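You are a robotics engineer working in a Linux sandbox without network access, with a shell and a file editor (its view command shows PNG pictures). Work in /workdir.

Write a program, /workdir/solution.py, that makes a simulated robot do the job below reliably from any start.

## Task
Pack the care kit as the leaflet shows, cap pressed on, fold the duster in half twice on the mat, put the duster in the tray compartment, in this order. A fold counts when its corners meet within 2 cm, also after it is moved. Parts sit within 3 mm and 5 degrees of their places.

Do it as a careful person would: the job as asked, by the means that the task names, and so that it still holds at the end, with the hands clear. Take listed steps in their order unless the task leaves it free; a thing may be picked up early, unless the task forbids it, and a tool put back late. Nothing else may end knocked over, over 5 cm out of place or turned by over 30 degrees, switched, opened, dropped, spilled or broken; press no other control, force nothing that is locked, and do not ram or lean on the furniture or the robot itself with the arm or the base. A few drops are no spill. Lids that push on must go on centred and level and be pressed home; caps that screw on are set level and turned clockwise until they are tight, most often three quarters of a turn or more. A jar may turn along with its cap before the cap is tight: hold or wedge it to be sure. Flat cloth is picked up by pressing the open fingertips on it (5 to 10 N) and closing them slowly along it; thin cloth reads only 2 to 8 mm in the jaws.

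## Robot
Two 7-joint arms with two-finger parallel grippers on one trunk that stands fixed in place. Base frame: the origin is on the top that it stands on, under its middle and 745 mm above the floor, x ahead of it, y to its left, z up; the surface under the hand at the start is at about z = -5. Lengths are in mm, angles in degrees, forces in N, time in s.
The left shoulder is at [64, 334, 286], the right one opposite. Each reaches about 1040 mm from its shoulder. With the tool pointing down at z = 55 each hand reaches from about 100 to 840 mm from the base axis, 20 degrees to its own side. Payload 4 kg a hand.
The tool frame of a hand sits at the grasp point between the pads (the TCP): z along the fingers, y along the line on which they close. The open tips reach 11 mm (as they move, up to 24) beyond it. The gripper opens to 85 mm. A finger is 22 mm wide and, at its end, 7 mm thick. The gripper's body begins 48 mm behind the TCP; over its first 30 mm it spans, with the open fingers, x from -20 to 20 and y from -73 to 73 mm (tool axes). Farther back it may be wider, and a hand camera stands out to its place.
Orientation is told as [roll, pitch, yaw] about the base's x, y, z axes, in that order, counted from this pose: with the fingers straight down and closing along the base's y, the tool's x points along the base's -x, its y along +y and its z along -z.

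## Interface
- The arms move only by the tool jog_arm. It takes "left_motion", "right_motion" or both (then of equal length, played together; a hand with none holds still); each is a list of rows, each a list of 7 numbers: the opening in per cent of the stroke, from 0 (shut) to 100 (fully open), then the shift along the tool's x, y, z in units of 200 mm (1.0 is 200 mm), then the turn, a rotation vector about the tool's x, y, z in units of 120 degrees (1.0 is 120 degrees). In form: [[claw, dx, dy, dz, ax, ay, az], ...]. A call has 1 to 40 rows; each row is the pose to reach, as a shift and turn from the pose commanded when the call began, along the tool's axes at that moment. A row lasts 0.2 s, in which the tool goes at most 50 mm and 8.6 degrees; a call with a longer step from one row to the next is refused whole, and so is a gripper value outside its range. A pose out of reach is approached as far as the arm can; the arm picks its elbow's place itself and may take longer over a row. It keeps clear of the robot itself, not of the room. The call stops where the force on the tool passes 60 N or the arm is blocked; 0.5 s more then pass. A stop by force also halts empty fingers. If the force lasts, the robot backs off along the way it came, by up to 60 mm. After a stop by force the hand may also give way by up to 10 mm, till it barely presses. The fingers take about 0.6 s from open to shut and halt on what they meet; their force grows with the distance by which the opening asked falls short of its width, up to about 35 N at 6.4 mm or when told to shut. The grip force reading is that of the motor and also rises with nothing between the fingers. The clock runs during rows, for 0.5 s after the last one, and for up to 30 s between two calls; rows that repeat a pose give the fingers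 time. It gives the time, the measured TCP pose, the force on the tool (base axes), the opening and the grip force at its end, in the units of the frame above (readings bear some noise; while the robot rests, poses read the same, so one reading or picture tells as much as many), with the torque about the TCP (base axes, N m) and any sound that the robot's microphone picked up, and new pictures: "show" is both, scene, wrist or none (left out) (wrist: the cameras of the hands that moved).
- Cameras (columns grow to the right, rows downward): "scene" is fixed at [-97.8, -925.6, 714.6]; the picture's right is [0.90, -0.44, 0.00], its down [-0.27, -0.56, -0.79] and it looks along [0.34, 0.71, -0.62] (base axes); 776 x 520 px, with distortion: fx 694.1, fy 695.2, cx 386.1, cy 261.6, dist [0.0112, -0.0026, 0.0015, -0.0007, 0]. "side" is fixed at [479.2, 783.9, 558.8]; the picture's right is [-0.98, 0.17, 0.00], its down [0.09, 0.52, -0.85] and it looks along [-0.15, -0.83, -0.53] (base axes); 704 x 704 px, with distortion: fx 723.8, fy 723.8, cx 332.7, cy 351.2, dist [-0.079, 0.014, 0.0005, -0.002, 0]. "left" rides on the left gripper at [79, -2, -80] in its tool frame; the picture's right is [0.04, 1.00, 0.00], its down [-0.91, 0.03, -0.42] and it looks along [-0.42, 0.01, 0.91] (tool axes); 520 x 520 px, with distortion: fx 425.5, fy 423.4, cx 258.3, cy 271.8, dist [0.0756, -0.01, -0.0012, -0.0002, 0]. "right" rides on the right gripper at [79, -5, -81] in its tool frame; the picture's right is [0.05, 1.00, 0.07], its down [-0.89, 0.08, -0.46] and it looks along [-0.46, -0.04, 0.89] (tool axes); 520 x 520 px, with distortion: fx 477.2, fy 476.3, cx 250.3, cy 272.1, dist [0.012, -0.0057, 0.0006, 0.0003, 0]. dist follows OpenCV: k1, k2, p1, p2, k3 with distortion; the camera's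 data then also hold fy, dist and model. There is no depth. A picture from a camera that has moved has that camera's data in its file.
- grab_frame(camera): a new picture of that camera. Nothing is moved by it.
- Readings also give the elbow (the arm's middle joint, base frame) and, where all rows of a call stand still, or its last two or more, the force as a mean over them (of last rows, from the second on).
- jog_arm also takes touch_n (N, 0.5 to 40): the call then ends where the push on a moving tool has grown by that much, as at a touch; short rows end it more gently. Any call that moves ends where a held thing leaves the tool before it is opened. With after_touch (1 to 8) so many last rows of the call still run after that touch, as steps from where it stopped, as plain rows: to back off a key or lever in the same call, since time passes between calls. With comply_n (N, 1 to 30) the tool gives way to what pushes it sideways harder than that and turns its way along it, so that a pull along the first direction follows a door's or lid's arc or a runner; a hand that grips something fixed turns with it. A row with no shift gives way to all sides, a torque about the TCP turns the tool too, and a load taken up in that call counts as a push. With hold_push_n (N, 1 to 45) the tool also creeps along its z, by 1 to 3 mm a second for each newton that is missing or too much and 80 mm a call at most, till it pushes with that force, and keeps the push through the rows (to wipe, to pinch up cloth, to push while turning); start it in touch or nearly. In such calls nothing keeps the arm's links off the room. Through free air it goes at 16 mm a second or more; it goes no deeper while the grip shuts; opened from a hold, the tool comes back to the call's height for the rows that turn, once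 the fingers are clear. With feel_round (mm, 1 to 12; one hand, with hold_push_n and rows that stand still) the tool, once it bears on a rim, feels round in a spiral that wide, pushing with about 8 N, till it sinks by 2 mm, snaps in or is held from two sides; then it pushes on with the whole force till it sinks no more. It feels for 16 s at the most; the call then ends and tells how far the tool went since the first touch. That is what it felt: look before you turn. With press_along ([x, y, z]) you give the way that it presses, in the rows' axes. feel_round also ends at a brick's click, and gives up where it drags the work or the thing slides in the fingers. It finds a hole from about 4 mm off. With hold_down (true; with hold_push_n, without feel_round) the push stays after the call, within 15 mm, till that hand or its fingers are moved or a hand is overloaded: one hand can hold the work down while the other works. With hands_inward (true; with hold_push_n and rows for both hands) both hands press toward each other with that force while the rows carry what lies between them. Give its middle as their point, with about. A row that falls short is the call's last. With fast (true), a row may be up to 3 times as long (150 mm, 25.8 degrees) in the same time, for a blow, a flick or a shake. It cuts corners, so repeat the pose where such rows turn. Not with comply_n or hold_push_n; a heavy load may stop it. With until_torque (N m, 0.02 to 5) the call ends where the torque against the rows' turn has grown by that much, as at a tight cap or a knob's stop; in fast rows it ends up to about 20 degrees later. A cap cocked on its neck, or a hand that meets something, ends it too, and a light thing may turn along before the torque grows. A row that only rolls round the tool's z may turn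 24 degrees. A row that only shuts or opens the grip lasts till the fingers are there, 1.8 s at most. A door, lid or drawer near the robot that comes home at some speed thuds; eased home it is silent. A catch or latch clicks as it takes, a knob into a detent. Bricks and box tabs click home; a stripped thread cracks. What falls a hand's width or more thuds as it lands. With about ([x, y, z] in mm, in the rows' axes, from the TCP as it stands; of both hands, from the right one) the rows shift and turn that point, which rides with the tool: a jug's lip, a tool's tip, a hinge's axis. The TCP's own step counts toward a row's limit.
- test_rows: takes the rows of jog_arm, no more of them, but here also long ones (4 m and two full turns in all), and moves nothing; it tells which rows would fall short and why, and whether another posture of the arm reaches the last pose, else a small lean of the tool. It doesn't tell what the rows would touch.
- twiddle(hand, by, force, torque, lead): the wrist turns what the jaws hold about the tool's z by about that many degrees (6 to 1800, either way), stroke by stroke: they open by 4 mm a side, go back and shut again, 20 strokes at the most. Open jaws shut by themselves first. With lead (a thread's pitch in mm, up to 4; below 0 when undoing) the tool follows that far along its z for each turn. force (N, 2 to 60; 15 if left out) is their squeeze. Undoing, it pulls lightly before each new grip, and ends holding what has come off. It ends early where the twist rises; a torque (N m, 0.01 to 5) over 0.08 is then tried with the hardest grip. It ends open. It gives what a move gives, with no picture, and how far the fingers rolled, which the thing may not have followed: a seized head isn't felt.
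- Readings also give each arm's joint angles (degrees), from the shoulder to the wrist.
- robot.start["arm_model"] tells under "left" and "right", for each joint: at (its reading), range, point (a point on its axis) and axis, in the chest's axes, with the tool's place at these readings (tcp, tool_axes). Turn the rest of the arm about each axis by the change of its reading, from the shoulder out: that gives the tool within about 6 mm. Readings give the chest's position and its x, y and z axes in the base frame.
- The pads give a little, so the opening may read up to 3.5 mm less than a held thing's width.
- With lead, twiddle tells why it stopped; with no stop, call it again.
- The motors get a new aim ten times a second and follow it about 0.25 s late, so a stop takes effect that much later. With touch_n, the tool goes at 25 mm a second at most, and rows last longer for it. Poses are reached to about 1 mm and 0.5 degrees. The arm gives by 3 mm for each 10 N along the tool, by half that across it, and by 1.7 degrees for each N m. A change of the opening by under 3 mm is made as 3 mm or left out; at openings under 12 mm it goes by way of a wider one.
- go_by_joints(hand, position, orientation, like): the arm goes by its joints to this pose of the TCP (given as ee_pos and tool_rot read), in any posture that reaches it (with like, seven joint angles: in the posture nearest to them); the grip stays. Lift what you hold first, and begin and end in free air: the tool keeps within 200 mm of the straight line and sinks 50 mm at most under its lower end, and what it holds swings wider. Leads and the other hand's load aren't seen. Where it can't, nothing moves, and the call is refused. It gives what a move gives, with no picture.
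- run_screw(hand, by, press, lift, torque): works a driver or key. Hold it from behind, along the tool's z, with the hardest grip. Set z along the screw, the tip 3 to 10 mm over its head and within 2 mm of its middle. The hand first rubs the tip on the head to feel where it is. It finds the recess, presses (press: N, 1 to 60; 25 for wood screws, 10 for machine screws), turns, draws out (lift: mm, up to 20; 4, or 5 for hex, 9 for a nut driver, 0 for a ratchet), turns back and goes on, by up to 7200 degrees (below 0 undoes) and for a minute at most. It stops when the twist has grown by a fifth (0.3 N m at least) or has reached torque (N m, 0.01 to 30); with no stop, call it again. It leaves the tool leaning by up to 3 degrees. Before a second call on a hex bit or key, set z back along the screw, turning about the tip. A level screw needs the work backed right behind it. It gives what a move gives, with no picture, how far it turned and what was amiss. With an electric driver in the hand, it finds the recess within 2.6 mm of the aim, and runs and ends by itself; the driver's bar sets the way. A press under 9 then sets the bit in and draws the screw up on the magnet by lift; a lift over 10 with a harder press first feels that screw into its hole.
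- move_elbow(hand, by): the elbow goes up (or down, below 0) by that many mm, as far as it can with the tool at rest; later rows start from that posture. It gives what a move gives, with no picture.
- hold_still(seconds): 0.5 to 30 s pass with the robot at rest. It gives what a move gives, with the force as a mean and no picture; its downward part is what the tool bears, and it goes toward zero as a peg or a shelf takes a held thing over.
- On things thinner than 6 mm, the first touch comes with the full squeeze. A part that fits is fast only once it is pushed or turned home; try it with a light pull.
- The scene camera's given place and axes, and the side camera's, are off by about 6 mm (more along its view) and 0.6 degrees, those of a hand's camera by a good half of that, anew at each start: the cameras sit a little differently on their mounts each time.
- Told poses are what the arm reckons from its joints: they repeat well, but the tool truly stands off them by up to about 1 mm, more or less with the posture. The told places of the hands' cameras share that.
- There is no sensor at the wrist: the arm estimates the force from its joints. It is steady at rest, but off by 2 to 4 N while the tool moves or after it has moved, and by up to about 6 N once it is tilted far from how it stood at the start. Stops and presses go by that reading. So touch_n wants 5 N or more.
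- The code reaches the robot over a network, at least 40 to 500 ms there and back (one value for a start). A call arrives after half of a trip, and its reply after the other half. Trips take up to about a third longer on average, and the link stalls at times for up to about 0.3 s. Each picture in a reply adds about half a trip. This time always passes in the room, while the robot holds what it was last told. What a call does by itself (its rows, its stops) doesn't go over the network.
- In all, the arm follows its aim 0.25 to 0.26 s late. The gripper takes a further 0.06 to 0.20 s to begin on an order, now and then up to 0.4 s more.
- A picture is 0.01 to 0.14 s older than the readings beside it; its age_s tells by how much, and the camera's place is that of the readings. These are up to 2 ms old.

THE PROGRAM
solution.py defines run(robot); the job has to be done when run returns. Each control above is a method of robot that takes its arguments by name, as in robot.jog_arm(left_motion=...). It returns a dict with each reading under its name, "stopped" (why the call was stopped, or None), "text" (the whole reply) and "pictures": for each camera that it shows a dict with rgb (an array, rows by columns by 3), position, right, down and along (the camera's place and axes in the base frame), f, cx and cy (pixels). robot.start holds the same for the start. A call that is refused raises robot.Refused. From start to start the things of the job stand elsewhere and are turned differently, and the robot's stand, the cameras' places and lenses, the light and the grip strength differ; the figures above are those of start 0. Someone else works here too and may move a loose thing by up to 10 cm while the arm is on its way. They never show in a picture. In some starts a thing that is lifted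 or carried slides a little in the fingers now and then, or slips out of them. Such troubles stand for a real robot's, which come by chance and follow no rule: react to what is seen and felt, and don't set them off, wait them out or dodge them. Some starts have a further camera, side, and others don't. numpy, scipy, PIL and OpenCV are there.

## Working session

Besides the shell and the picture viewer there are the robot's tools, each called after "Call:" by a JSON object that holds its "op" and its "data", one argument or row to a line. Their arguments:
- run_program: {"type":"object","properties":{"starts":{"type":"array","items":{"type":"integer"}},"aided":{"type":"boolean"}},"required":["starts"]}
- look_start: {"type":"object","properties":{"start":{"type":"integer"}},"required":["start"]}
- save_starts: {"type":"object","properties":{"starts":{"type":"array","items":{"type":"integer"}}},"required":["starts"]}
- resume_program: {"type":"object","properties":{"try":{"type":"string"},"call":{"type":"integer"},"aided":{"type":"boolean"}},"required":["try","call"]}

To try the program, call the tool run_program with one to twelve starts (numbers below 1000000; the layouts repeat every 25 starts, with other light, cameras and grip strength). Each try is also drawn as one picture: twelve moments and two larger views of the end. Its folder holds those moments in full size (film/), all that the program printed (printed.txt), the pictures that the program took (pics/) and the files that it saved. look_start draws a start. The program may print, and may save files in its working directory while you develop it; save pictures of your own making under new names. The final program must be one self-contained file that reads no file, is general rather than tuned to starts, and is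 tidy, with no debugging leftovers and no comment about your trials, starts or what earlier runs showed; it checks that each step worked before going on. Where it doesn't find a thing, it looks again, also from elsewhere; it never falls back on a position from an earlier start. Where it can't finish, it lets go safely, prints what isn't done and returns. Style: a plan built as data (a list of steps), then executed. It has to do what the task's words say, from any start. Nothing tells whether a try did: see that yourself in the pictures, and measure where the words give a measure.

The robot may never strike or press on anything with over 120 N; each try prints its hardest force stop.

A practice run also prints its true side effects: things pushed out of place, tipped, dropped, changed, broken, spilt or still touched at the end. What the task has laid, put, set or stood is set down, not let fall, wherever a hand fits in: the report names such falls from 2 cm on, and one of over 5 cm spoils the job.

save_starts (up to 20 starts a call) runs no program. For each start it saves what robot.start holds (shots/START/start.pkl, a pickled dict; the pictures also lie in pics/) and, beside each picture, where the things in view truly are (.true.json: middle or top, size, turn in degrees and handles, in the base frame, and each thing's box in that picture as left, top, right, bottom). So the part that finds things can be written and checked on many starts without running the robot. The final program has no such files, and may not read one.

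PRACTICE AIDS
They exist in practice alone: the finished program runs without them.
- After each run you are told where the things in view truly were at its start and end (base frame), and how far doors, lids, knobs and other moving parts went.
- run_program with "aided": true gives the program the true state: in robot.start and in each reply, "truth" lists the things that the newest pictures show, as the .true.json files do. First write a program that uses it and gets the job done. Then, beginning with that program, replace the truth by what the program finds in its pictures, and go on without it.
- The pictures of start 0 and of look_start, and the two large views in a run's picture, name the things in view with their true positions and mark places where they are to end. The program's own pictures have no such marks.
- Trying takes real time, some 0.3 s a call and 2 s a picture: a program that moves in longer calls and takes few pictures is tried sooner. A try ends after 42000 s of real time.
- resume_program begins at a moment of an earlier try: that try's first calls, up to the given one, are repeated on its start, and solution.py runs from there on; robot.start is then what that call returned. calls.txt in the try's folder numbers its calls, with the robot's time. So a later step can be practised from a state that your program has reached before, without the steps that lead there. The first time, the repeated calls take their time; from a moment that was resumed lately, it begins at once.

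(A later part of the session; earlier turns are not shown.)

```bash
cd /workdir && cat src/c_see.py src/d_things.py
```

```text
# ---------------------------------------------------------------------------------------------
# Seeing
# ---------------------------------------------------------------------------------------------

def sample(image, pixels):
    """The image's values at pixels of any array shape; zero outside it."""
    flat = pixels.reshape(-1, 2).astype(np.float32)
    padded = np.resize(flat, (-(-max(len(flat), 1) // 512), 512, 2))
    values = cv2.remap(image, padded, None, cv2.INTER_LINEAR)
    return values.reshape(-1, *image.shape[2:])[:len(flat)].reshape(pixels.shape[:-1] + image.shape[2:])


def blur(image, sigma):
    return cv2.GaussianBlur(image, (0, 0), sigma)


def sharpness(slope, brightness):
    """From 0 to 1, how surely a change of colour from pixel to pixel is an edge."""
    return slope ** 2 / (slope ** 2 + (1 + 0.015 * brightness) ** 2)


class View:
    """A hand camera's picture. It shares the arm's correction of where that camera sits."""

    def __init__(self, arm, picture):
        self.arm, self.tool = arm, arm.pose
        self.rgb = picture["rgb"].astype(np.float32)
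        self.soft = blur(self.rgb, 0.7)
        axes = np.transpose([picture["right"], picture["down"], picture["along"]])
        self.told = Pose(np.array(picture["position"]), Rotation.from_matrix(axes).as_matrix())
        self.focal = np.array([picture["f"], picture.get("fy", picture["f"])])
        self.middle = np.array([picture["cx"], picture["cy"]])
        self.lens = picture.get("dist", np.zeros(5))
        self.free = np.zeros(self.rgb.shape[:2], np.float32)
        self.free[3:-3, 3:-3] = 1
        for low, high in finger_boxes(arm.gap):
            corners = self.tool.out(box_skin(np.subtract(low, 1.2), np.add(high, 1.2), 100))
            cv2.fillConvexPoly(self.free, cv2.convexHull(self.project(corners).astype(np.int32)), 0)

    @property
    def camera(self):
        return self.told @ self.arm.camera_error

    @cached_property
    def grain(self):
        """The picture smoothed, with how speckled it is as a fourth colour."""
        grey = self.rgb.mean(-1)
        speckle = cv2.medianBlur(abs(blur(grey, 0.6) - cv2.medianBlur(grey, 5)), 5)
        return blur(np.dstack([self.rgb, 25 * np.minimum(speckle, 0.03 * grey)]), 1.5)

    def project(self, points):
        local = self.camera.into(points)
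        x, y = (local[..., axis] / np.maximum(local[..., 2], 1) for axis in (0, 1))
        k1, k2, p1, p2, k3 = self.lens
        r2 = np.minimum(x * x + y * y, 1.5)
        gain = 1 + r2 * (k1 + r2 * (k2 + r2 * k3)) + 2 * np.clip(p1 * y + p2 * x, -0.1, 0.1)
        return np.stack([x * gain + p2 * r2, y * gain + p1 * r2], -1) * self.focal + self.middle

    def sees(self, points, blocks=()):
        """Which points are in the picture and hidden neither by the fingers nor by the blocks."""
        seen = sample(self.free, self.project(points)) > 0.99
        if len(blocks) and seen.any():
            rays = points + np.arange(2, 150, 5)[:, None, None] * unit(self.camera.at - points)
            for block in blocks:
                if block.distance(rays[::3, ::6]).min() < 25:
                    seen &= block.distance(rays).min(0) > 0.5
        return seen

    def edges(self, points, tangents, reach, rough=False):
        """Seek the edge across each outline point: the direction sought, the offset and its weight.

        The edge of a rough thing is sought in a wide band, and also where its speckles begin.
        """
        pixels = self.project(points)
        along = unit(self.project(points + 0.5 * tangents) - pixels)
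        across = along[:, ::-1] * [1, -1]
        offsets = np.arange(-reach - 1, reach + 1.1, 0.5)
        band = np.linspace(-1, 1, 15 if rough else 3)
        half_band = 5 * self.focal[0] / norm(points - self.camera.at)[:, None] if rough else 1.5
        patch = sample(self.rgb if rough else self.soft,
                       pixels + offsets[:, None, None] * across + band[:, None, None, None] * half_band * along)
        colours = patch.mean(0)
        brightness = colours.mean(-1)[2:-2]
        if rough:
            colours = np.dstack([colours, 4 * np.minimum(patch.mean(-1).std(0), 0.12 * brightness.mean())])
        slope = norm(colours[4:] + colours[3:-1] - colours[1:-3] - colours[:-4]) / 3
        offsets = offsets[2:-2, None]
        crest = (slope[1:-1] >= slope[2:]) & (slope[1:-1] >= slope[:-2])
        slant = 0 if rough else norm(patch[-1] - patch[0])[2:-2] / 3
        sure = sharpness(np.maximum(slope - 2 * slant, 0), brightness)
        merit = crest * (sure * slope ** 0.3 * np.exp(-(offsets / reach) ** 2))[1:-1]
        best, each = merit.argmax(0) + 1, np.arange(len(points))
        before, peak, after = (slope[best + step, each] for step in (-1, 0, 1))
        between = np.clip(0.25 * (after - before) / np.maximum(2 * peak - before - after, 1e-6), -0.3, 0.3)
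        return across, offsets[best, 0] + between, sure[best, each] * crest[best - 1, each]

    def match(self, shape, pose, reach, blocks=()):
        """The points of a shape's outline that show, in its own frame, and the edges near them."""
        points, tangents = shape.outline(pose.into(self.camera.at))
        seen = self.sees(pose.out(points), blocks)
        if not seen.any():
            return points[:0], np.empty((0, 2)), np.empty(0), np.empty(0)
        return points[seen], *self.edges(pose.out(points[seen]), tangents[seen] @ pose.axes.T, reach, shape.rough)


def hits(shape, pose, views, blocks=()):
    """From 0 to 1, how well each point of a shape's outline at this pose lies on an edge in the views."""
    matches = (view.match(shape, pose, 4, blocks) for view in views)
    return np.concatenate([[]] + [weights * np.exp(-(offsets / 1.8) ** 4) for _, _, offsets, weights in matches])


def support(shape, pose, views, blocks=()):
    """The share of a shape's outline that lies on edges."""
    found = hits(shape, pose, views, blocks)
    return found.sum() / max(len(found), 30)


def tone_miss(tone, points, views):
    """How far what the views show at the points is from a tone; 1 is a clear miss.

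    A tone is the share of red less that of blue, the log of the brightness against the picture's, and the speckle.
    """
    tones = []
    for view in views:
        if view.sees(points).mean() > 0.7:
            *colour, speckle = np.median(sample(view.grain, view.project(points)), 0) + 3
            tones.append(((colour[0] - colour[2]) / sum(colour), np.log(np.mean(colour) / np.median(view.soft[::8, ::8])),
                          speckle / np.mean(colour)))
    return norm((np.median(tones, 0) - tone) / (0.2, 1.0, 0.5)) if tones else 1.5


def fit(shape, pose, views, give, blocks=(), reaches=(10, 6, 4, 3), pivot=None, camera_give=(0,) * 6):
    """Move a shape until its outline lies on the edges in the views.

    The gives tell how far it, and the camera on the hand, may shift along and turn about their axes.
    It turns about its middle, or else about the pivot.
    """
    pivot = upright(shape.height / 2 * Z if pivot is None else pivot)
    scale = np.r_[give, camera_give].astype(float)
    if not views:
        return pose
    loose, arm = scale > 0, views[0].arm
    camera_error, amounts = arm.camera_error, np.zeros(loose.sum())

    def placed(amounts):
        change = np.zeros(12)
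        change[loose] = amounts * scale[loose]
        arm.camera_error = camera_error @ Pose(change[6:9], spin(change[9:]))
        return pose @ pivot @ Pose(change[:3], spin(change[3:6])) @ pivot.inverse()

    def misses(amounts, targets):
        now = placed(amounts)
        return np.concatenate([[]] + [(view.project(now.out(points)) * across).sum(1) - marks
                                      for view, points, across, marks in targets])

    for reach in reaches:
        now, targets, sureness = placed(amounts), [], []
        for view in views:
            points, across, offsets, weights = view.match(shape, now, reach, blocks)
            targets.append((view, points, across, (view.project(now.out(points)) * across).sum(1) + offsets))
            sureness = np.r_[sureness, weights]
        first = misses(amounts, targets)
        slopes = np.array([(misses(amounts + step, targets) - first) / 0.01 for step in 0.01 * np.eye(len(amounts))])
        change = 0 * amounts
        for tolerance in reach * np.array([1, 0.5, 0.3, 0.2, 0.2, 0.2]):
            weighted = slopes * sureness ** 2 / (1 + ((first + change @ slopes) / tolerance) ** 2)
            change = -np.linalg.solve(weighted @ slopes.T + np.eye(len(amounts)), weighted @ first + amounts)
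        amounts = amounts + change
    return placed(amounts)


def best_fit(shape, guesses, views, give, blocks=(), reaches=(6, 4, 3)):
    """Fit each guess; gives the poses with their support, best first."""
    poses = [fit(shape, guess, views, give, blocks, reaches) for guess in guesses]
    return sorted(((pose, support(shape, pose, views, blocks)) for pose in poses), key=lambda each: -each[1])


def edge_map(views, grid, rough):
    """The edges that the views show on a level grid: sureness and twice their direction, as complex numbers."""
    total, count = 0, 0.3
    for view in views:
        pixels = view.project(grid)
        seen = cv2.erode(sample(view.free, pixels), np.ones((3, 3)))
        image = sample(view.grain if rough else view.soft, pixels)
        slopes = cv2.Sobel(image, -1, 0, 1, scale=0.125) - 1j * cv2.Sobel(image, -1, 1, 0, scale=0.125)
        edges = (slopes ** 2).sum(-1) + 1e-6
        total = total + seen * edges / abs(edges) * sharpness(abs(edges) ** 0.5 / 2, image[..., :3].mean(-1))
        count = count + seen
    return total / count


def seek(shape, rests, views, middle, span, pixel=1.5):
    """Likely poses of a shape around a place, best first. Each rest is a height and turn it may have."""
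    ticks = np.arange(-span, span, pixel)
    grid = level(middle) + ticks[:, None, None] * Y + ticks[None, :, None] * X
    maps, best, which = {}, np.zeros(grid.shape[:2], np.float32), np.zeros(grid.shape[:2], int)
    for index, rest in enumerate(rests):
        points, tangents = shape.outline(rest.into(300 * Z))
        points, tangents = rest.out(points), tangents @ rest.axes.T
        height = round(np.quantile(points[:, 2], 0.4, method="lower"))
        if height not in maps:
            maps[height] = edge_map(views, grid + height * Z, shape.rough)
        cells = np.round(points[:, 1::-1] / pixel).astype(int)
        size = abs(cells).max() + 3
        kernel = np.zeros((2 * size + 1, 2 * size + 1), complex)
        np.add.at(kernel, tuple(cells.T + size), (tangents[:, 0] + 1j * tangents[:, 1]) ** 2 / len(points))
        score = sum(cv2.filter2D(part(maps[height]), -1, blur(part(kernel), 0.7)) for part in (np.real, np.imag))
        which[score > best] = index
        best = np.maximum(best, score)
    peaks = np.argwhere((best == cv2.dilate(best, np.ones((9, 9)))) & (best > 0.1))
    return [rests[which[cell]] + grid[cell] for cell in sorted(map(tuple, peaks), key=lambda cell: -best[cell])]


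def line_outline(start, end, spacing, margin=0.0):
    """Points along a line, short of its ends by the margin, and their tangents."""
    start, end = np.asarray(start, float), np.asarray(end, float)
    length = norm(end - start) - 2 * margin
    count = max(round(length / spacing), 1)
    tangents = np.tile(unit(end - start), (count, 1))
    return start + tangents * (margin + length * (np.arange(count)[:, None] + 0.5) / count), tangents


def joined(outlines):
    return tuple(np.vstack(column) for column in zip(*outlines))


def rectangle_outline(x, y, half_x, half_y, spacing):
    corners = np.array([[1, 1, 0], [-1, 1, 0], [-1, -1, 0], [1, -1, 0]]) * [half_x, half_y, 0] + [x, y, 0]
    return joined(line_outline(corners[index - 1], corners[index], spacing) for index in range(4))


def circle_outline(x, y, z, radius, count):
    spokes = ring(1.0, 0.0, count)
    return radius * spokes + [x, y, z], np.cross(Z, spokes)


class Flat:
    """A shape that is known by lines in one plane."""
    rough, height = False, 0

    def __init__(self, *outlines):
        self.points, self.tangents = joined(outlines)

    def outline(self, _eye):
        return self.points, self.tangents


class Round:
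    """A turned shape, known by its radius at each height and by the rings that show on it."""
    rough = False

    def __init__(self, profile, rings):
        self.profile = profile
        self.radii, self.heights = np.transpose(profile)
        self.half, self.height = (self.radii.max(),) * 2, self.heights.max()
        self.skin = np.vstack([ring(np.interp(z, self.heights, self.radii), z, 18)
                               for z in np.unique(np.r_[self.heights, np.arange(0, self.height, 10)])])
        self.rings = joined(circle_outline(0, 0, z, radius, round(10 + 1.5 * radius)) for radius, z in rings)

    def outline(self, eye):
        outlines = [self.rings]
        for (r0, z0), (r1, z1) in zip(self.profile, self.profile[1:]):
            grazing = (r0 + (r1 - r0) * (eye[2] - z0) / (z1 - z0)) / max(norm(eye[:2]), 1e-6)
            if z1 - z0 > 4 and abs(grazing) < 1:
                for side in (-1, 1):
                    spoke = spin((bearing(eye) + side * np.degrees(np.arccos(grazing))) * Z) @ X
                    outlines.append(line_outline(r0 * spoke + z0 * Z, r1 * spoke + z1 * Z, 2.5))
        points, tangents = joined(outlines)
        rays = points + np.geomspace(1, 90, 14)[:, None, None] * unit(eye - points)
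        inside = norm(rays[..., :2]) < np.interp(rays[..., 2], self.heights, self.radii, 0, 0) - 0.1
        shown = ~inside.any(0)
        return points[shown], tangents[shown]


class Speckled:
    """A box with a speckled skin."""
    rough = True

    def __init__(self, half, height):
        self.half, self.height = half, height
        self.skin = box_skin((-half[0], -half[1], 0), (*half, height), 10)

    def outline(self, eye):
        half, middle = np.r_[self.half, self.height / 2], self.height / 2 * Z
        outlines = []
        for signs in map(np.array, product((-1, 0, 1), repeat=3)):
            if np.count_nonzero(signs) == 2 and (signs * (eye - middle) > half).any():
                centre, along = middle + signs * half, (signs == 0) * half
                outlines.append(line_outline(centre - along, centre + along, 3, margin=3))
        return joined(outlines)


# ---------------------------------------------------------------------------------------------
# The things of the job
# ---------------------------------------------------------------------------------------------

@dataclass(frozen=True, eq=False)
class Part:
    """A part of the kit, with its seat in the tray. Its frame is in the middle of its foot."""
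    name: str
    shape: object
    seat: Pose
    depth: float      # how far it goes into its seat
    overlap: float    # how far down from its top the fingers reach
    tone: tuple

    @property
    def middle(self):
        return self.shape.height / 2 * Z

    @property
    def skin(self):
        return self.shape.skin

    def block(self, pose):
        x, y = self.shape.half
        return Block(pose, (-x, -y, 0), (x, y, self.shape.height), 0 if self.shape.rough else x)

    def turned(self, pose, rotation_vector):
        """The pose turned about the part's middle, in the part's own axes."""
        return pose @ Pose(self.middle, spin(rotation_vector)) @ upright(-self.middle)

    def rest(self, spot, axes):
        """Its pose with these axes, resting on a level surface with its middle above the spot."""
        pose = Pose(-level(axes @ self.middle), axes)
        return pose + spot + -pose.out(self.skin)[:, 2].min() * Z

    def rests(self, floor, fallen, coarse=False):
        """The poses in which it may stand, or also lie, on a level surface at the origin."""
        if self.shape.rough:
            turns = product([0 * X, 90 * X, 90 * Y] if fallen else [0 * X], range(0, 180, 20 if coarse else 12))
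        else:
            turns = [(0 * X, 0)] + [(90 * Y, yaw) for yaw in range(0, 360, 20 if coarse else 6) if fallen]
            turns += [(180 * X, 0)] if fallen and self.shape.height < 2 * self.shape.half[0] else []
        return [self.rest(floor * Z, spin(yaw * Z) @ spin(tip)) for tip, yaw in turns]

    def tone_miss(self, pose, views):
        core = np.vstack([self.middle + share * (self.skin - self.middle) for share in (0.3, 0.7)])
        return tone_miss(self.tone, pose.out(core), views)


STICK = Round([(6, 0), (7, 1), (7, 58), (6, 60)], [(7, 1), (6.1, 60)])
TIN = Part("wax tin", Round([(24, 0), (25, 1.2), (25, 27), (24, 28)], [(25, 1.2), (24.3, 27.8), (20.2, 28)]),
           upright([-66, 60, -14]), 14, 16, (0.0, 0.2, 0.15))
CORK = Part("cork block", Speckled((22.5, 15), 34), upright([-56, -3, -18], 90), 18, 18, (0.12, 0.15, 0.75))
BOTTLE = Part("oil bottle", Round([(15, 0), (16, 1.2), (16, 60), (9, 72), (7.8, 72.1), (7.8, 83), (7, 84)],
                                  [(16, 1.2), (16, 60), (9, 72), (7.4, 83.7)]),
              upright([-60, -66, -24]), 24, 52, (0.33, -0.55, 0.3))
CAP = Part("bottle cap", Round([(11.5, 0), (11.5, 16), (10.5, 17)], [(8.3, 0), (11.5, 0), (10.9, 16.7)]),
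           BOTTLE.seat + 72 * Z, 12, 13, (0.0, 0.5, 0.1))
WHITE = Part("white wax stick", STICK, upright([-130, -69, -24]), 24, 28, (0.03, 0.3, 0.15))
WALNUT = Part("walnut wax stick", STICK, upright([-130, -23, -24]), 24, 28, (0.18, -0.9, 0.3))
BEECH = Part("beech wax stick", STICK, upright([-130, 23, -24]), 24, 28, (0.25, -0.05, 0.2))
BRUSH = Part("wax brush", Round([(7, 0), (8, 1), (8, 54), (8.2, 70), (9.5, 84), (7, 90)],
                                [(8, 1), (8.1, 54), (8.4, 70), (7.1, 90)]),
             upright([-130, 69, -24]), 24, 55, (0.25, -0.3, 0.2))
LOOSE, RACKED = (TIN, CORK, BOTTLE, CAP), (WHITE, WALNUT, BEECH, BRUSH)
EITHER_END_UP = (CORK, WHITE, WALNUT, BEECH)

TRAY_HALF, TRAY_HEIGHT = (168, 100), 30
COMPARTMENT_MIDDLE, COMPARTMENT_HALF, COMPARTMENT_DEPTH = (70, 0), (90, 92), 24
TRAY = Flat(rectangle_outline(0, 0, *TRAY_HALF, 12), rectangle_outline(*COMPARTMENT_MIDDLE, *COMPARTMENT_HALF, 12),
            rectangle_outline(*CORK.seat.at[:2], 15.5, 23, 6),
            *(circle_outline(*part.seat.at[:2], 0, radius, round(8 + radius / 1.5)) for part, radius in
              ((TIN, 25.4), (BOTTLE, 16.5), (WHITE, 7.5), (WALNUT, 7.5), (BEECH, 7.5), (BRUSH, 8.5))))
RACK_HALF, RACK_HEIGHT, RACK_HOLES, RACK_DEPTH = (100, 19), 18, (-75, -25, 25, 75), 14
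RACK_TONE = (0.0, -0.3, 0.25)
RACK = Flat(rectangle_outline(0, 0, *RACK_HALF, 5))
MAT_HALF, MAT_HEIGHT = (175, 190), 3
MAT = Flat(rectangle_outline(0, 0, *MAT_HALF, 12))
LEAFLET_HALF, LEAFLET_RISE, LEAFLET_DEPTH = 210, np.array([138, 0, 262]), 200
LEAFLET = Flat(line_outline(-LEAFLET_HALF * Y, LEAFLET_HALF * Y, 7),
               *(line_outline(side * Y, side * Y + LEAFLET_RISE / 25, 2) for side in (-LEAFLET_HALF, LEAFLET_HALF)))
DUSTER_HALF, DUSTER_SHORT_HALF, FOLDED = 139, 135, 137


def stripe(start, end):
    """Both edges of one of the duster's red lines."""
    aside = 2.15 * np.cross(Z, unit(np.subtract(end, start)))
    return joined(line_outline(start + side * aside, end + side * aside, 12, margin=5) for side in (-1, 1))


class Face(Flat):
    """The upper face of the duster: its hems and lines, and spots within the squares between the lines."""

    def __init__(self, name, xs, ys, *outlines):
        super().__init__(*outlines)
        self.name = name
        self.spots = np.vstack([ring(20, 0, 4) + middle for middle in product(xs, ys, [0])])

    def yellowness(self, pose, views):
        """The log of green over blue at each spot that shows."""
        points = pose.out(self.spots)
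        colours = np.vstack([sample(view.soft, view.project(points))[view.sees(points)] for view in views]) + 15
        return np.log(colours[:, 1] / colours[:, 2])

    def cover(self, pose, views, tone=None):
        """The share of its spots that are as yellow as the tone or, without one, as the best of them."""
        yellow = self.yellowness(pose, views)
        return np.mean(yellow > (tone or np.quantile(yellow, 0.75)) - 0.3) if len(yellow) else 0


DUSTER = Face("open duster", (-105, -35, 35, 105), (-105, -35, 35, 105),
              rectangle_outline(0, 0, DUSTER_HALF, DUSTER_SHORT_HALF, 9),
              *(stripe((x, -DUSTER_SHORT_HALF, 0), (x, DUSTER_SHORT_HALF, 0)) for x in (-70, 0, 70)))
STRIP = Face("duster folded once", (-105, -35, 35, 105), (-35, -100),
             *(line_outline((x, 0, 0), (x, -110, 0), 8) for x in (-DUSTER_HALF, DUSTER_HALF)),
             line_outline(-DUSTER_HALF * X, DUSTER_HALF * X, 9), stripe((-DUSTER_HALF, -70, 0), (DUSTER_HALF, -70, 0)),
             *(stripe((x, 0, 0), (x, -110, 0)) for x in (-70, 0, 70)))
SQUARE = Face("duster folded twice", (35, 100), (-35, -100),
              line_outline(0 * X, 100 * X, 6), line_outline(0 * Y, -100 * Y, 6),
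              stripe((70, 0, 0), (70, -90, 0)), stripe((0, -70, 0), (90, -70, 0)))
```

```bash
cd /workdir && cat src/e_bench.py src/g_cloth.py src/h_fold.py src/z_plan.py; cat dev/hooks.py dev/hooks2.py dev/tb.py dev/ids.py dev/cx.py | cut -c1-260
```

```text
# ---------------------------------------------------------------------------------------------
# Finding things
# ---------------------------------------------------------------------------------------------

NOMINAL_TABLE = -5.0
LIKELY = 0.42
WIDE = (14, 9, 6, 4, 3)
OVERVIEW = ((-20, 430), (20, 430), (56, 530))
SWEEP = ((95, 170), (30, 170), (15, 400), (8, 630), (-22, 630), (-20, 400),
         (-30, 170), (-55, 400), (-52, 630), (-90, 400), (-90, 170))


class Bench:
    """What is known of the work on the table, and the ways to look at it."""

    def __init__(self, robot):
        self.body = Body(robot)
        self.left, self.right = self.body.left, self.body.right
        self.tray = self.mat = self.rack = self.leaflet = self.cloth = self.cloth_tone = None
        self.places, self.last_near, self.packed = {}, {}, []
        self.searching, self.tray_moved = True, False

    @property
    def table(self):
        return NOMINAL_TABLE if self.tray is None else self.tray.at[2] - TRAY_HEIGHT

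    def ground(self):
        """The table and the low things on which a part can rest."""
        blocks = [Block(upright(self.table * Z), (-2e3, -2e3, -500), (2e3, 2e3, 0))]
        for pose, (x, y) in ((self.mat, MAT_HALF), (self.rack, RACK_HALF)):
            blocks += [] if pose is None else [Block(pose, (-x, -y, -40), (x, y, 0))]
        if self.tray is not None:
            (x, y), (length, width) = TRAY_HALF, COMPARTMENT_HALF
            near, far = COMPARTMENT_MIDDLE[0] - length, COMPARTMENT_MIDDLE[0] + length
            blocks += [Block(self.tray, (x0, y0, -40), (x1, y1, top)) for x0, y0, x1, y1, top in (
                (-x, -y, near, y, 0), (far, -y, x, y, 0), (-x, -y, x, -width, 0), (-x, width, x, y, 0),
                (-x, -y, x, y, -COMPARTMENT_DEPTH))]
        return blocks

    def floor_at(self, point):
        """The height of the ground under a point."""
        tops = [(block, block.pose.at[2] + block.high[2]) for block in self.ground()]
        return max(top for block, top in tops if block.distance(level(point) + (top - 1) * Z) < 0)

    def parts(self, *without):
        places = self.places | {part: self.tray @ part.seat for part in self.packed}
        return [part.block(pose) for part, pose in places.items() if part not in without]

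    def room(self):
        """The robot's trunk, the leaning leaflet and all that is behind it."""
        blocks = self.body.blocks(self.table)
        if self.leaflet is not None:
            blocks += [Block(self.leaflet, (LEAFLET_DEPTH, -2e3, -500), (2e3, 2e3, 2e3))]
            blocks += [Block(self.leaflet, (LEAFLET_RISE[0] * step / 8, -LEAFLET_HALF, -40),
                             (LEAFLET_DEPTH, LEAFLET_HALF, LEAFLET_RISE[2] * (step + 1) / 8)) for step in range(8)]
        return blocks

    def blocks(self, arm, *without):
        """All that an arm has to keep clear of. While a part is missing, it may stand anywhere."""
        other = self.left if arm is self.right else self.right
        unknown = [Block(upright(self.table * Z), (-2e3, -2e3, 0), (2e3, 2e3, 95))] if self.searching else []
        return self.ground() + self.parts(*without) + self.room() + other.blocks() + unknown

    def look_at(self, arm, target, distance, turn=0.0, pitch=20.0, part=None):
        """Take a picture of a point from as near to the wanted distance, turn and pitch as is safe."""
        blocks, screens = self.blocks(arm), self.parts(part) + self.room()
        changes = product((0, -40, 50, 110, 200), (0, -20, 20, -45, 45), (0, -10, 10, -20, 20, -32, 32))
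        for farther, aside, tip in sorted(changes, key=lambda change: norm(np.divide(change, (60, 30, 12)))):
            axes = hand_axes(bearing(target - arm.shoulder) + 180 + turn + aside, pitch + tip)
            pose = Pose(target - axes @ arm.mount.out((distance + farther) * (Z - 0.08 * Y)), axes)
            if arm.slack(pose) < 3 or arm.clearance([pose], blocks) < 22:
                continue
            sight = np.linspace(target, (pose @ arm.mount).at, 40)
            if part is None or all(block.distance(sight).min() > 3 for block in screens):
                arm.travel(pose, blocks)
                arm.move(pose)
                return [arm.look()]
        return []

    def look_around(self, spots, distance, offset):
        """Pictures of spots on the table, each given by its bearing and distance from the right arm."""
        foot = level(self.right.shoulder) + self.table * Z
        return [view for azimuth, radius in spots for view in self.look_at(
            self.right, foot + spin((azimuth + offset) * Z) @ X * radius, distance, pitch=min(25, radius / 14))]

    def find_tray(self, views):
        rests = [upright((self.table + TRAY_HEIGHT) * Z, yaw) for yaw in range(0, 360, 3)]
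        guesses = seek(TRAY, rests, views, 400 * X, 620, 3)[:4]
        give = (10, 10, 10 if self.tray is None else 0, 0, 0, 3)
        self.tray = confirmed("tray", best_fit(TRAY, guesses, views, give, reaches=(10, 6, 4)), 0.5)
        self.tray_moved = False

    def calibrate(self, arm, views=()):
        """Look at the tray from all round, and correct by it where the camera sits on the hand."""
        views = list(views)
        for distance, turn, pitch in ((360, 0, 10), (260, -80, 5), (260, 0, -15), (260, 80, 5)):
            views += self.look_at(arm, self.tray.out(-85 * X), distance, turn, pitch)
        self.tray = fit(TRAY, self.tray, views, (10, 10, 10, 0, 0, 3), self.parts(), (14, 10, 6, 3, 2),
                        camera_give=(3, 3, 3, 0.4, 0.4, 0.4))
        if support(TRAY, self.tray, views, self.parts()) < 0.6:
            arm.camera_error = upright(np.zeros(3))
            raise Trouble("the tray does not look right from near by")

    def find_mat(self, views):
        rests = [upright((self.table + MAT_HEIGHT) * Z, self.tray.yaw + turn) for turn in range(-44, 45, 2)]
        guesses = seek(MAT, rests, views, self.tray.at, 620, 3)[:4]
        self.mat = confirmed("mat", best_fit(MAT, guesses, views, (10, 10, 0, 0, 0, 3), reaches=(10, 6, 4)), 0.7)

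    def find_leaflet(self, views):
        guesses = [guess for guess in seek(LEAFLET, [upright(self.table * Z, self.mat.yaw)], views, self.mat.at, 700, 3)
                   if 0 < self.mat.into(guess.at)[0] - MAT_HALF[0] < 120]
        self.leaflet = confirmed("leaflet", best_fit(LEAFLET, guesses[:1], views, (10, 10, 0, 0, 0, 1)), 0.5)

    def find_rack(self, views):
        rests = [upright((self.table + RACK_HEIGHT) * Z, yaw) for yaw in range(0, 180, 3)]
        taken = self.ground()[1:] + self.room()
        guesses = (guess for guess in seek(RACK, rests, views, self.right.shoulder + 300 * X, 520, 2.5)[:200]
                   if all(block.distance(guess.out(RACK.points) - 16 * Z).min() > 3 for block in taken)
                   and tone_miss(RACK_TONE, guess.out(0.75 * RACK.points), views) < 0.9)
        self.rack = confirmed("rack", best_fit(RACK, islice(guesses, 3), views, (10, 10, 0, 0, 0, 3)), 0.4)

    def rack_holes(self):
        return [self.rack @ upright([hole, 0, -RACK_DEPTH]) for hole in RACK_HOLES]

    def read_rack(self):
        """See which part stands in which hole of the rack."""
        across = wrap(self.rack.yaw + 90 - bearing(self.rack.at - self.right.shoulder), 180)
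        views = [view for turn in (across, across - np.copysign(150, across))
                 for view in self.look_at(self.right, self.rack.at + 20 * Z, 310, turn, 0)]
        self.rack = fit(RACK, self.rack, views, (3, 3, 0, 0, 0, 2), reaches=(5, 3))
        table = [[self.judge(part, [hole], views, (1.5, 1.5, 0.5, 0, 0, 0))[0] for hole in self.rack_holes()]
                 for part in RACKED]
        order = linear_sum_assignment([[score for _, score in row] for row in table], maximize=True)[1]
        for part, row, hole in zip(RACKED, table, order):
            if row[hole][1] > LIKELY / 2:
                self.places[part] = row[hole][0]

    def is_free(self, point, *without):
        return all(block.distance(point) > 4 for block in self.parts(*without) + self.room())

    def screens(self, part):
        """What may hide a part."""
        return self.ground() + self.parts(part, BOTTLE if part is CAP else part) + self.body.blocks(self.table)

    def judge(self, part, guesses, views, give=None, reaches=(6, 4, 3)):
        """Fit guesses at a part's pose and score them by outline and colour, the best attested first.

        With no give named, the part only slides and turns on level ground.
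        """
        screens, scored = self.screens(part), []
        for guess in guesses:
            up = abs(guess.axes[2])
            pose = fit(part.shape, guess, views, give or np.r_[5 - 4.8 * up, 8 * up], screens, reaches)
            found = hits(part.shape, pose, views, screens)
            score = found.sum() / max(len(found), 30) - 0.3 * part.tone_miss(pose, views) ** 2
            scored.append((score * len(found) ** 0.4, pose, score))
        return [each[1:] for each in sorted(scored, key=lambda each: -each[0])]

    def slots(self, part):
        """The poses that a part has if it stands in one of the holes that take it."""
        holes = [self.tray @ other.seat for other in (RACKED if part in RACKED else [part])]
        holes += self.rack_holes() if part in RACKED else []
        return [hole + rise * Z for hole in holes for rise in range(0, part.depth, 4)
                if part is CAP or self.is_free(hole.out(part.middle), part)]

    def sightings(self, part, views, middle, span, fallen, hints=()):
        """Where the views may show a part, with scores, best first."""
        guesses = list(hints)
        for floor in self.table + np.array([0, RACK_HEIGHT, TRAY_HEIGHT] if fallen else [0]):
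            poses = seek(part.shape, part.rests(floor, fallen), views, middle, span)[:400]
            rises = ((pose, self.floor_at(pose.out(part.middle)) - floor) for pose in poses
                     if self.is_free(pose.out(part.middle), part) and part.tone_miss(pose, views) < 1.3)
            guesses += islice((pose + rise * Z for pose, rise in rises if abs(rise) < 7), 8)
        guesses += [pose for pose in self.slots(part) if fallen and norm(level(pose.at - middle)) < span]
        return self.judge(part, guesses, views)

    def confirm(self, part, guess, fallen):
        """Look from two sides whether a part is about at this pose, and if so note just how it lies."""
        views = [view for turn in (-55, 55)
                 for view in self.look_at(self.right, guess.out(part.middle), 250, turn, -5, part)]
        if not views:
            return False
        tipped = [part.turned(guess, turn) for turn in (0 * Y, 180 * Y, *ring(20, 0, 6))]
        leaning, leaning_score = self.judge(part, tipped, views, (4, 4, 4, 9, 9, 9), WIDE)[0]
        middle = leaning.out(part.middle)
        hints = [rest + level(middle) for rest in part.rests(self.floor_at(middle), fallen, coarse=True)]
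        pose, score = self.sightings(part, views, middle, 70, fallen, hints)[0]
        if score < leaning_score - 0.12:
            pose, score = leaning, leaning_score
        if score > LIKELY:
            self.places[part] = pose
        return score > LIKELY

    def lose(self, part, near):
        """Note that a part has to be looked for again, first round this place."""
        self.places.pop(part, None)
        self.last_near[part] = level(near) + self.table * Z

    def search(self, part):
        """Look for a part that may have fallen or been moved: first near by, then all over the table."""
        self.searching = True
        self.right.move((self.right.raised(self.right.aim, self.table + 140, 0, False), self.right.aim_gap))
        self.right.set_gap(STROKE)
        for views, middle, span in self.surveys(self.last_near.get(part)):
            tried = []
            for guess, score in self.sightings(part, views, middle, span, True):
                if score > LIKELY / 3 and len(tried) < 3 and all(norm(guess.at - other) > 20 for other in tried):
                    tried.append(guess.at)
                    if self.confirm(part, guess, True):
                        self.searching = False
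                        return
        raise Trouble(f"the {part.name} was not found")

    def surveys(self, near):
        """Sets of pictures, taken as they are asked for, each with the middle and span of what it covers."""
        if near is not None:
            yield [view for turn in (-70, 0, 70) for view in self.look_at(self.right, near, 420, turn, 14)], near, 230
        for offset in (0, 17):
            yield self.look_around(SWEEP + OVERVIEW[-1:], 440, offset), self.right.shoulder + 300 * X, 620


def confirmed(name, scored, least):
    """The best of the scored poses, if it scores well enough."""
    if not scored or scored[0][1] < least:
        raise Trouble(f"the {name} was not found")
    return scored[0][0]


def find_furniture(bench, attempt):
    """Find the tray, the mat and the leaflet."""
    park(bench, bench.left)
    views = bench.look_around(OVERVIEW, 600, (0, -18, 14)[attempt % 3])
    bench.find_tray(views)
    bench.calibrate(bench.right, views)
    bench.find_mat(views)
    bench.find_leaflet(views)


def find_parts(bench, attempt):
    """Find the rack and all the parts of the kit."""
    bench.rack, bench.places = None, {}
    views = bench.look_around(SWEEP, 440, (0, 17, -12)[attempt % 3])
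    bench.find_rack(views)
    bench.read_rack()
    for part in LOOSE + RACKED:
        if part not in bench.places:
            sightings = bench.sightings(part, views, bench.right.shoulder + 300 * X, 520, False)
            if not any(score > LIKELY / 2 and bench.confirm(part, guess, False) for guess, score in sightings[:2]):
                bench.search(part)
                bench.searching = True
    bench.searching = False


def park(bench, arm):
    """Put a hand out of the way, high up by its own shoulder: on the outer side once that is known to be free."""
    blocks = bench.blocks(arm)
    for azimuth in np.sign(arm.shoulder[1]) * np.array([-20] if bench.leaflet is None else [70, 110, 30, -20]):
        pose = Pose(arm.shoulder + spin(azimuth * Z) @ X * 150 + 165 * Z, hand_axes(azimuth + 180))
        if arm.clearance([pose], blocks) > 45:
            break
    arm.travel(pose, blocks)


# ---------------------------------------------------------------------------------------------
# The duster: holding it
# ---------------------------------------------------------------------------------------------
# The hands hold the cloth along a line. The frame of such a line has its origin at the
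# fingertips, y along the line and x along the way in which the fingers close.

PINCH_GAP, SCOOP_GAP, SCOOP_LEAN = 55, 70, 30
FLAP = 23


def leaning(frame, x, z, lean=0.0):
    """A line at this place in a frame, with the hands leaning toward its x."""
    return frame @ Pose(x * X + z * Z, spin(lean * Y))


@dataclass(frozen=True)
class Hold:
    """Where along a line a hand holds it, and how the hand is turned."""
    arm: Arm
    place: float
    yaw: float

    def tool(self, line, gap=0.0):
        return line @ Pose(self.place * Y + tip_reach(gap) * Z, hand_axes(self.yaw))


def best_hold(arm, place, lines):
    """The hold with which a hand follows these lines most easily."""
    slack, hold = max(((min(arm.slack(hold.tool(line)) for line in lines), hold)
                       for hold in (Hold(arm, place, 90), Hold(arm, place, -90))
                       if abs(np.diff([arm.joints_for(hold.tool(line))[6] for line in lines])).max() < 150),
                      key=lambda each: each[0], default=(-1, None))
    if slack < 0:
        raise Trouble(f"the duster is out of the {arm.name} hand's reach")
    return hold


def lead(holds, lines, gaps=0.0, **options):
    """Move the hands with their line through these poses and openings."""
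    stops = list(zip(lines, np.broadcast_to(gaps, len(lines))))
    return holds[0].arm.body.move({hold.arm: [(hold.tool(line, gap), gap) for line, gap in stops] for hold in holds}, **options)


def reach(bench, holds, line, gap):
    """Bring the open hands above a line."""
    for hold in holds:
        hold.arm.set_gap(gap)
        hold.arm.travel(hold.tool(line + 80 * Z, gap), bench.blocks(hold.arm))
    lead(holds, [line + 55 * Z], gap, step=30, dwell=1)


# ---------------------------------------------------------------------------------------------
# The duster: folding and stowing
# ---------------------------------------------------------------------------------------------

def find_cloth(bench, face, distance):
    """Look from two sides for the cloth's upper face, round where it should be. Gives the views."""
    park(bench, bench.left)
    bench.right.set_gap(STROKE)
    for farther in (0, 170):
        middle = bench.cloth.out(face.spots.mean(0))
        views = [view for turn in (-35, 35) for view in bench.look_at(bench.right, middle, distance + farther, turn, 10)]
        rests = [upright(bench.cloth.at[2] * Z, bench.cloth.yaw + turn) for turn in range(-40, 41, 2)]
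        guesses = [bench.cloth] + seek(face, rests, views, middle, 350, 2)[:12] if views else []
        guesses = [guess for guess in guesses
                   if norm(guess.at - bench.cloth.at) < 160 and face.cover(guess, views, bench.cloth_tone) > 0.65]
        scored = best_fit(face, guesses[:6], views, (8, 8, 0, 0, 0, 4), reaches=(4, 3, 3))
        if scored and scored[0][1] > 0.3:
            bench.cloth = max(scored, key=lambda each: each[1] + face.cover(each[0], views))[0]
            return views
    raise Trouble(f"the {face.name} was not found")


def on_mat(bench, pose):
    return upright(level(pose.at) + bench.mat.at[2] * Z, bearing(pose.axes[:, 1]) - 90)


# ---------------------------------------------------------------------------------------------
# The plan
# ---------------------------------------------------------------------------------------------

@dataclass(frozen=True)
class Step:
    """A step of the job. Its action checks its own outcome and raises Trouble if that is not right."""
    name: str
    action: object
    arguments: tuple = ()
    attempts: int = 3


PLAN = [
    Step("find the tray, the mat and the leaflet", find_furniture),
    Step("find the parts of the kit", find_parts),
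    *(Step(f"pack the {part.name}", pack, (part,), 6) for part in LOOSE + RACKED),
]


def carry_out(bench, step):
    for attempt in range(step.attempts):
        try:
            step.action(bench, attempt, *step.arguments)
            return True
        except Trouble as trouble:
            print(f"{step.name}: {trouble}")
    return False


def run(robot):
    bench = Bench(robot)
    for index, step in enumerate(PLAN):
        if not carry_out(bench, step):
            print("Not done:", "; ".join(step.name for step in PLAN[index:]))
            return

# ---- dev hooks
import pickle, time
_LOG=open('log.txt','w')
def log(*a): _LOG.write(' '.join(str(np.round(x,1).tolist()) if isinstance(x,(np.ndarray,float)) else str(x) for x in a)+'\n'); _LOG.flush()
TRUTH={}
_call=Body.call
def _logged(self,control,**k):
    try: r=_call(self,control,**k)
    except Trouble as e: log('REFUSED',e); raise
    Body.n=getattr(Body,'n',0)+1
    extra=[l[:200] for l in r['text'].split('\n') if not l.startswith(('left_','right_','chest','t:','picture')) and 'joints allow' not in l]
    for h in ('left','right'):
        if h+'_motion' in k or k.get('hand')==h:
            log('#%d t%.1f'%(Body.n,r['t']),control[:3],h[0],{a:b for a,b in k.items() if a in('touch_n','hold_push_n','feel_round','comply_n')} or '',r[h+'_ee_pos'],r[h+'_tool_rot'],'F',r[h+'_force'],'gap',r[h+'_finger_gap'],r[h+'_finger_force'],'q',[round(x)
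    return r
Body.call=_logged
class Spy:
    def __init__(s,r):
        s._r=r
        if 'arm_model' not in r.start: r.start['arm_model']=pickle.loads(bytes.fromhex(AM))
        for t in r.start.get('truth',[]): TRUTH[t['name']]=t
    def __getattr__(s,k): return getattr(s._r,k)
    def grab_frame(s,camera):
        r=s._r.grab_frame(camera=camera); Body.n=getattr(Body,'n',0)+1
        for t in r.get('truth',[]):
            o=TRUTH.get(t['name']); TRUTH[t['name']]=t
        Spy.last=r
        log('#%d PIC'%Body.n,camera,getattr(Spy,'tag',''))
        return r

import builtins, traceback, sys
DATA=[]; TN={p:('small wax tin' if p is TIN else p.name) for p in LOOSE+RACKED}
def print(*a): log('REP !!',*[str(x)[:230] for x in a])
def _stack(): return '/'.join(f.name for f in traceback.extract_stack()[:-2] if f.name not in('<module>','run','carry_out','_run','w','_look','<genexpr>','look_at','_co','_judge') and 'solution' in f.filename)
def _look(self):
    Spy.tag=_stack(); p=self.body.robot.grab_frame(camera=self.name)['pictures'][self.name]
    DATA.append(dict(tag=Spy.tag,n=Body.n,pic={**p,'rgb':cv2.imencode('.png',p['rgb'])[1]},truth=Spy.last.get('truth'),hand=self.name,cam=(self.camera_error.at,self.camera_error.axes),
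        reply={k:v for k,v in self.body.reply.items() if k.startswith(('left_','right_'))}))
    return View(self,p)
Arm.look=_look
def terr(part,pose):
    t=TRUTH.get(TN[part])
    return (pose.out(part.middle)-t['centre'],'tilt',round(np.degrees(np.arccos(np.clip(pose.axes[2,2],-1,1)))),t['tilt']) if t else (pose.out(part.middle),'tilt',round(np.degrees(np.arccos(np.clip(pose.axes[2,2],-1,1)))))
def trace(o,name,f):
    g=o[name] if isinstance(o,dict) else getattr(o,name)
    def w(*a,**k):
        t=time.process_time(); r=g(*a,**k); log('TR',name,*f(r,*a,**k),'(%.1fs)'%(time.process_time()-t)); return r
    o.__setitem__(name,w) if isinstance(o,dict) else setattr(o,name,w)
G_=globals()
trace(Bench,'judge',lambda r,b,p,*a,**k:(_stack().split('/')[-2:],p.name,[round(float(x[1]),2) for x in r[:3]],*(terr(p,r[0][0]) if r else ())))
trace(G_,'plan_transfer',lambda r,b,p,*a:(p.name,)+((r.cost,'pitch',round(np.degrees(np.arctan2(r.grip.axes[2,0],-r.grip.axes[2,2])))) if r else (None,)))
trace(G_,'grip_seen',lambda r,p,g,v,*a:(p.name,(g@r.inverse()).at,spin_of((g@r.inverse()).axes),round(support(p.shape,v.tool@r.inverse(),[v]),2)*100,*terr(p,v.tool@r.inverse())))
trace(G_,'proud_by',lambda r,b,p:(p.name,r,TRUTH and TRUTH[TN[p]]['foot_top_z'][0]-TRUTH['wooden tray']['foot_top_z'][1]-p.seat.at[2]))
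def _P(p): return None if p is None else (p.at,p.axes)
def dump_state(b):
    return dict(n=Body.n,**{k:_P(getattr(b,k)) for k in('tray','mat','rack','leaflet')},places={p.name:_P(q) for p,q in b.places.items()},packed=[p.name for p in b.packed],cam=[_P(b.left.camera_error),_P(b.right.camera_error)],searching=b.searching,tcp=b.right
def load_state(b,s):
    N={p.name:p for p in TN}
    for k in('tray','mat','rack','leaflet'): setattr(b,k,s[k] and Pose(*s[k]))
    b.places={N[k]:Pose(*v) for k,v in s['places'].items()}; b.packed=[N[k] for k in s['packed']]; b.searching=s['searching']
    b.left.camera_error,b.right.camera_error=[Pose(*c) for c in s['cam']]
STATES={}
_carry=carry_out
def _co(b,step):
    STATES[step.name]=dump_state(b); log('REP STEP',step.name,'#%d'%Body.n); return _carry(b,step)
carry_out=_co
_run=run
def run(robot):
    try: _run(Spy(robot))
    except Exception: log('REP CRASH',traceback.format_exc()[-900:])
    finally: pickle.dump(DATA,open('data.pkl','wb')); pickle.dump(STATES,open('states.pkl','wb')); log('REP END')

def tpose(n): t=TRUTH[n]; return upright([*t['centre'][:2],t['foot_top_z'][0]],t['yaw'])
def truth_bench(b,attempt=0):
    T=TRUTH; park(b,b.left)
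    if not all(k in T for k in list(TN.values())+['mat','tray compartment','duster']): b.look_around(OVERVIEW,600,0)
    z=T['mat']['top'][2]-3; c=T['tray compartment']
    b.tray=upright([*c['top'][:2],z+30],c['yaw']+90)@upright(-70*X); b.mat=upright(T['mat']['top'],T['mat']['yaw']+90)
    b.leaflet=tpose('leaflet').turned(90*Z)@upright(-95*X) if 'leaflet' in T else b.mat@upright([197,-200,-3])
    S=[tpose(TN[p]) for p in RACKED]; b.rack=upright(level(np.mean([s.at for s in S],0))+(z+18)*Z,S[0].yaw+90)
    b.places={p:tpose(TN[p]) for p in TN if TN[p] in T}; b.searching=False
IDS= {(570.6, 374.9): 3, (528.6, 386.4): 75, (708.0, 376.0): 175, (540.2, 383.5): 23, (527.7, 387.7): 8, (524.4, 394.9): 225, (651.3, 388.3): 5, (729.5, 411.3): 17, (729.5, 375.7): 26, (722.2, 386.5): 21, (583.3, 384.8): 9, (729.5, 397.5): 2, (662.0, 397.7): 1
def sid(robot):
    p=robot.start['pictures'].get('scene') or robot.grab_frame(camera='scene')['pictures']['scene']
    return IDS.get((p['f'],p['cx']))

def corners(b,arm=None):
    (arm or b.right).look(); return np.array(TRUTH['duster']['own_corners'])
def spread(C): return round(max(norm(p-q) for p in C for q in C))
def rep(b,name,frame,arm=None):
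    C=corners(b,arm); D=frame.into(C)
    log('REP >',name,spread(C) if spread(C)<200 else '',str(np.round(D-(D.mean(0) if spread(C)<200 else 0)).astype(int).tolist()).replace(' ',''),'top',round(TRUTH['duster']['top_z']-b.mat.at[2])); return C
def cloth_bench(b,attempt=0):
    truth_bench(b); b.packed=list(TN); park(b,b.left)
def dsc(c): return '-' if not c.holds else '%d:%s'%(c.cost,''.join('%s%d%s'%(h.arm.name[0].upper(),h.lean,'o' if h.camera>0 else 'i') for h in c.holds))
```

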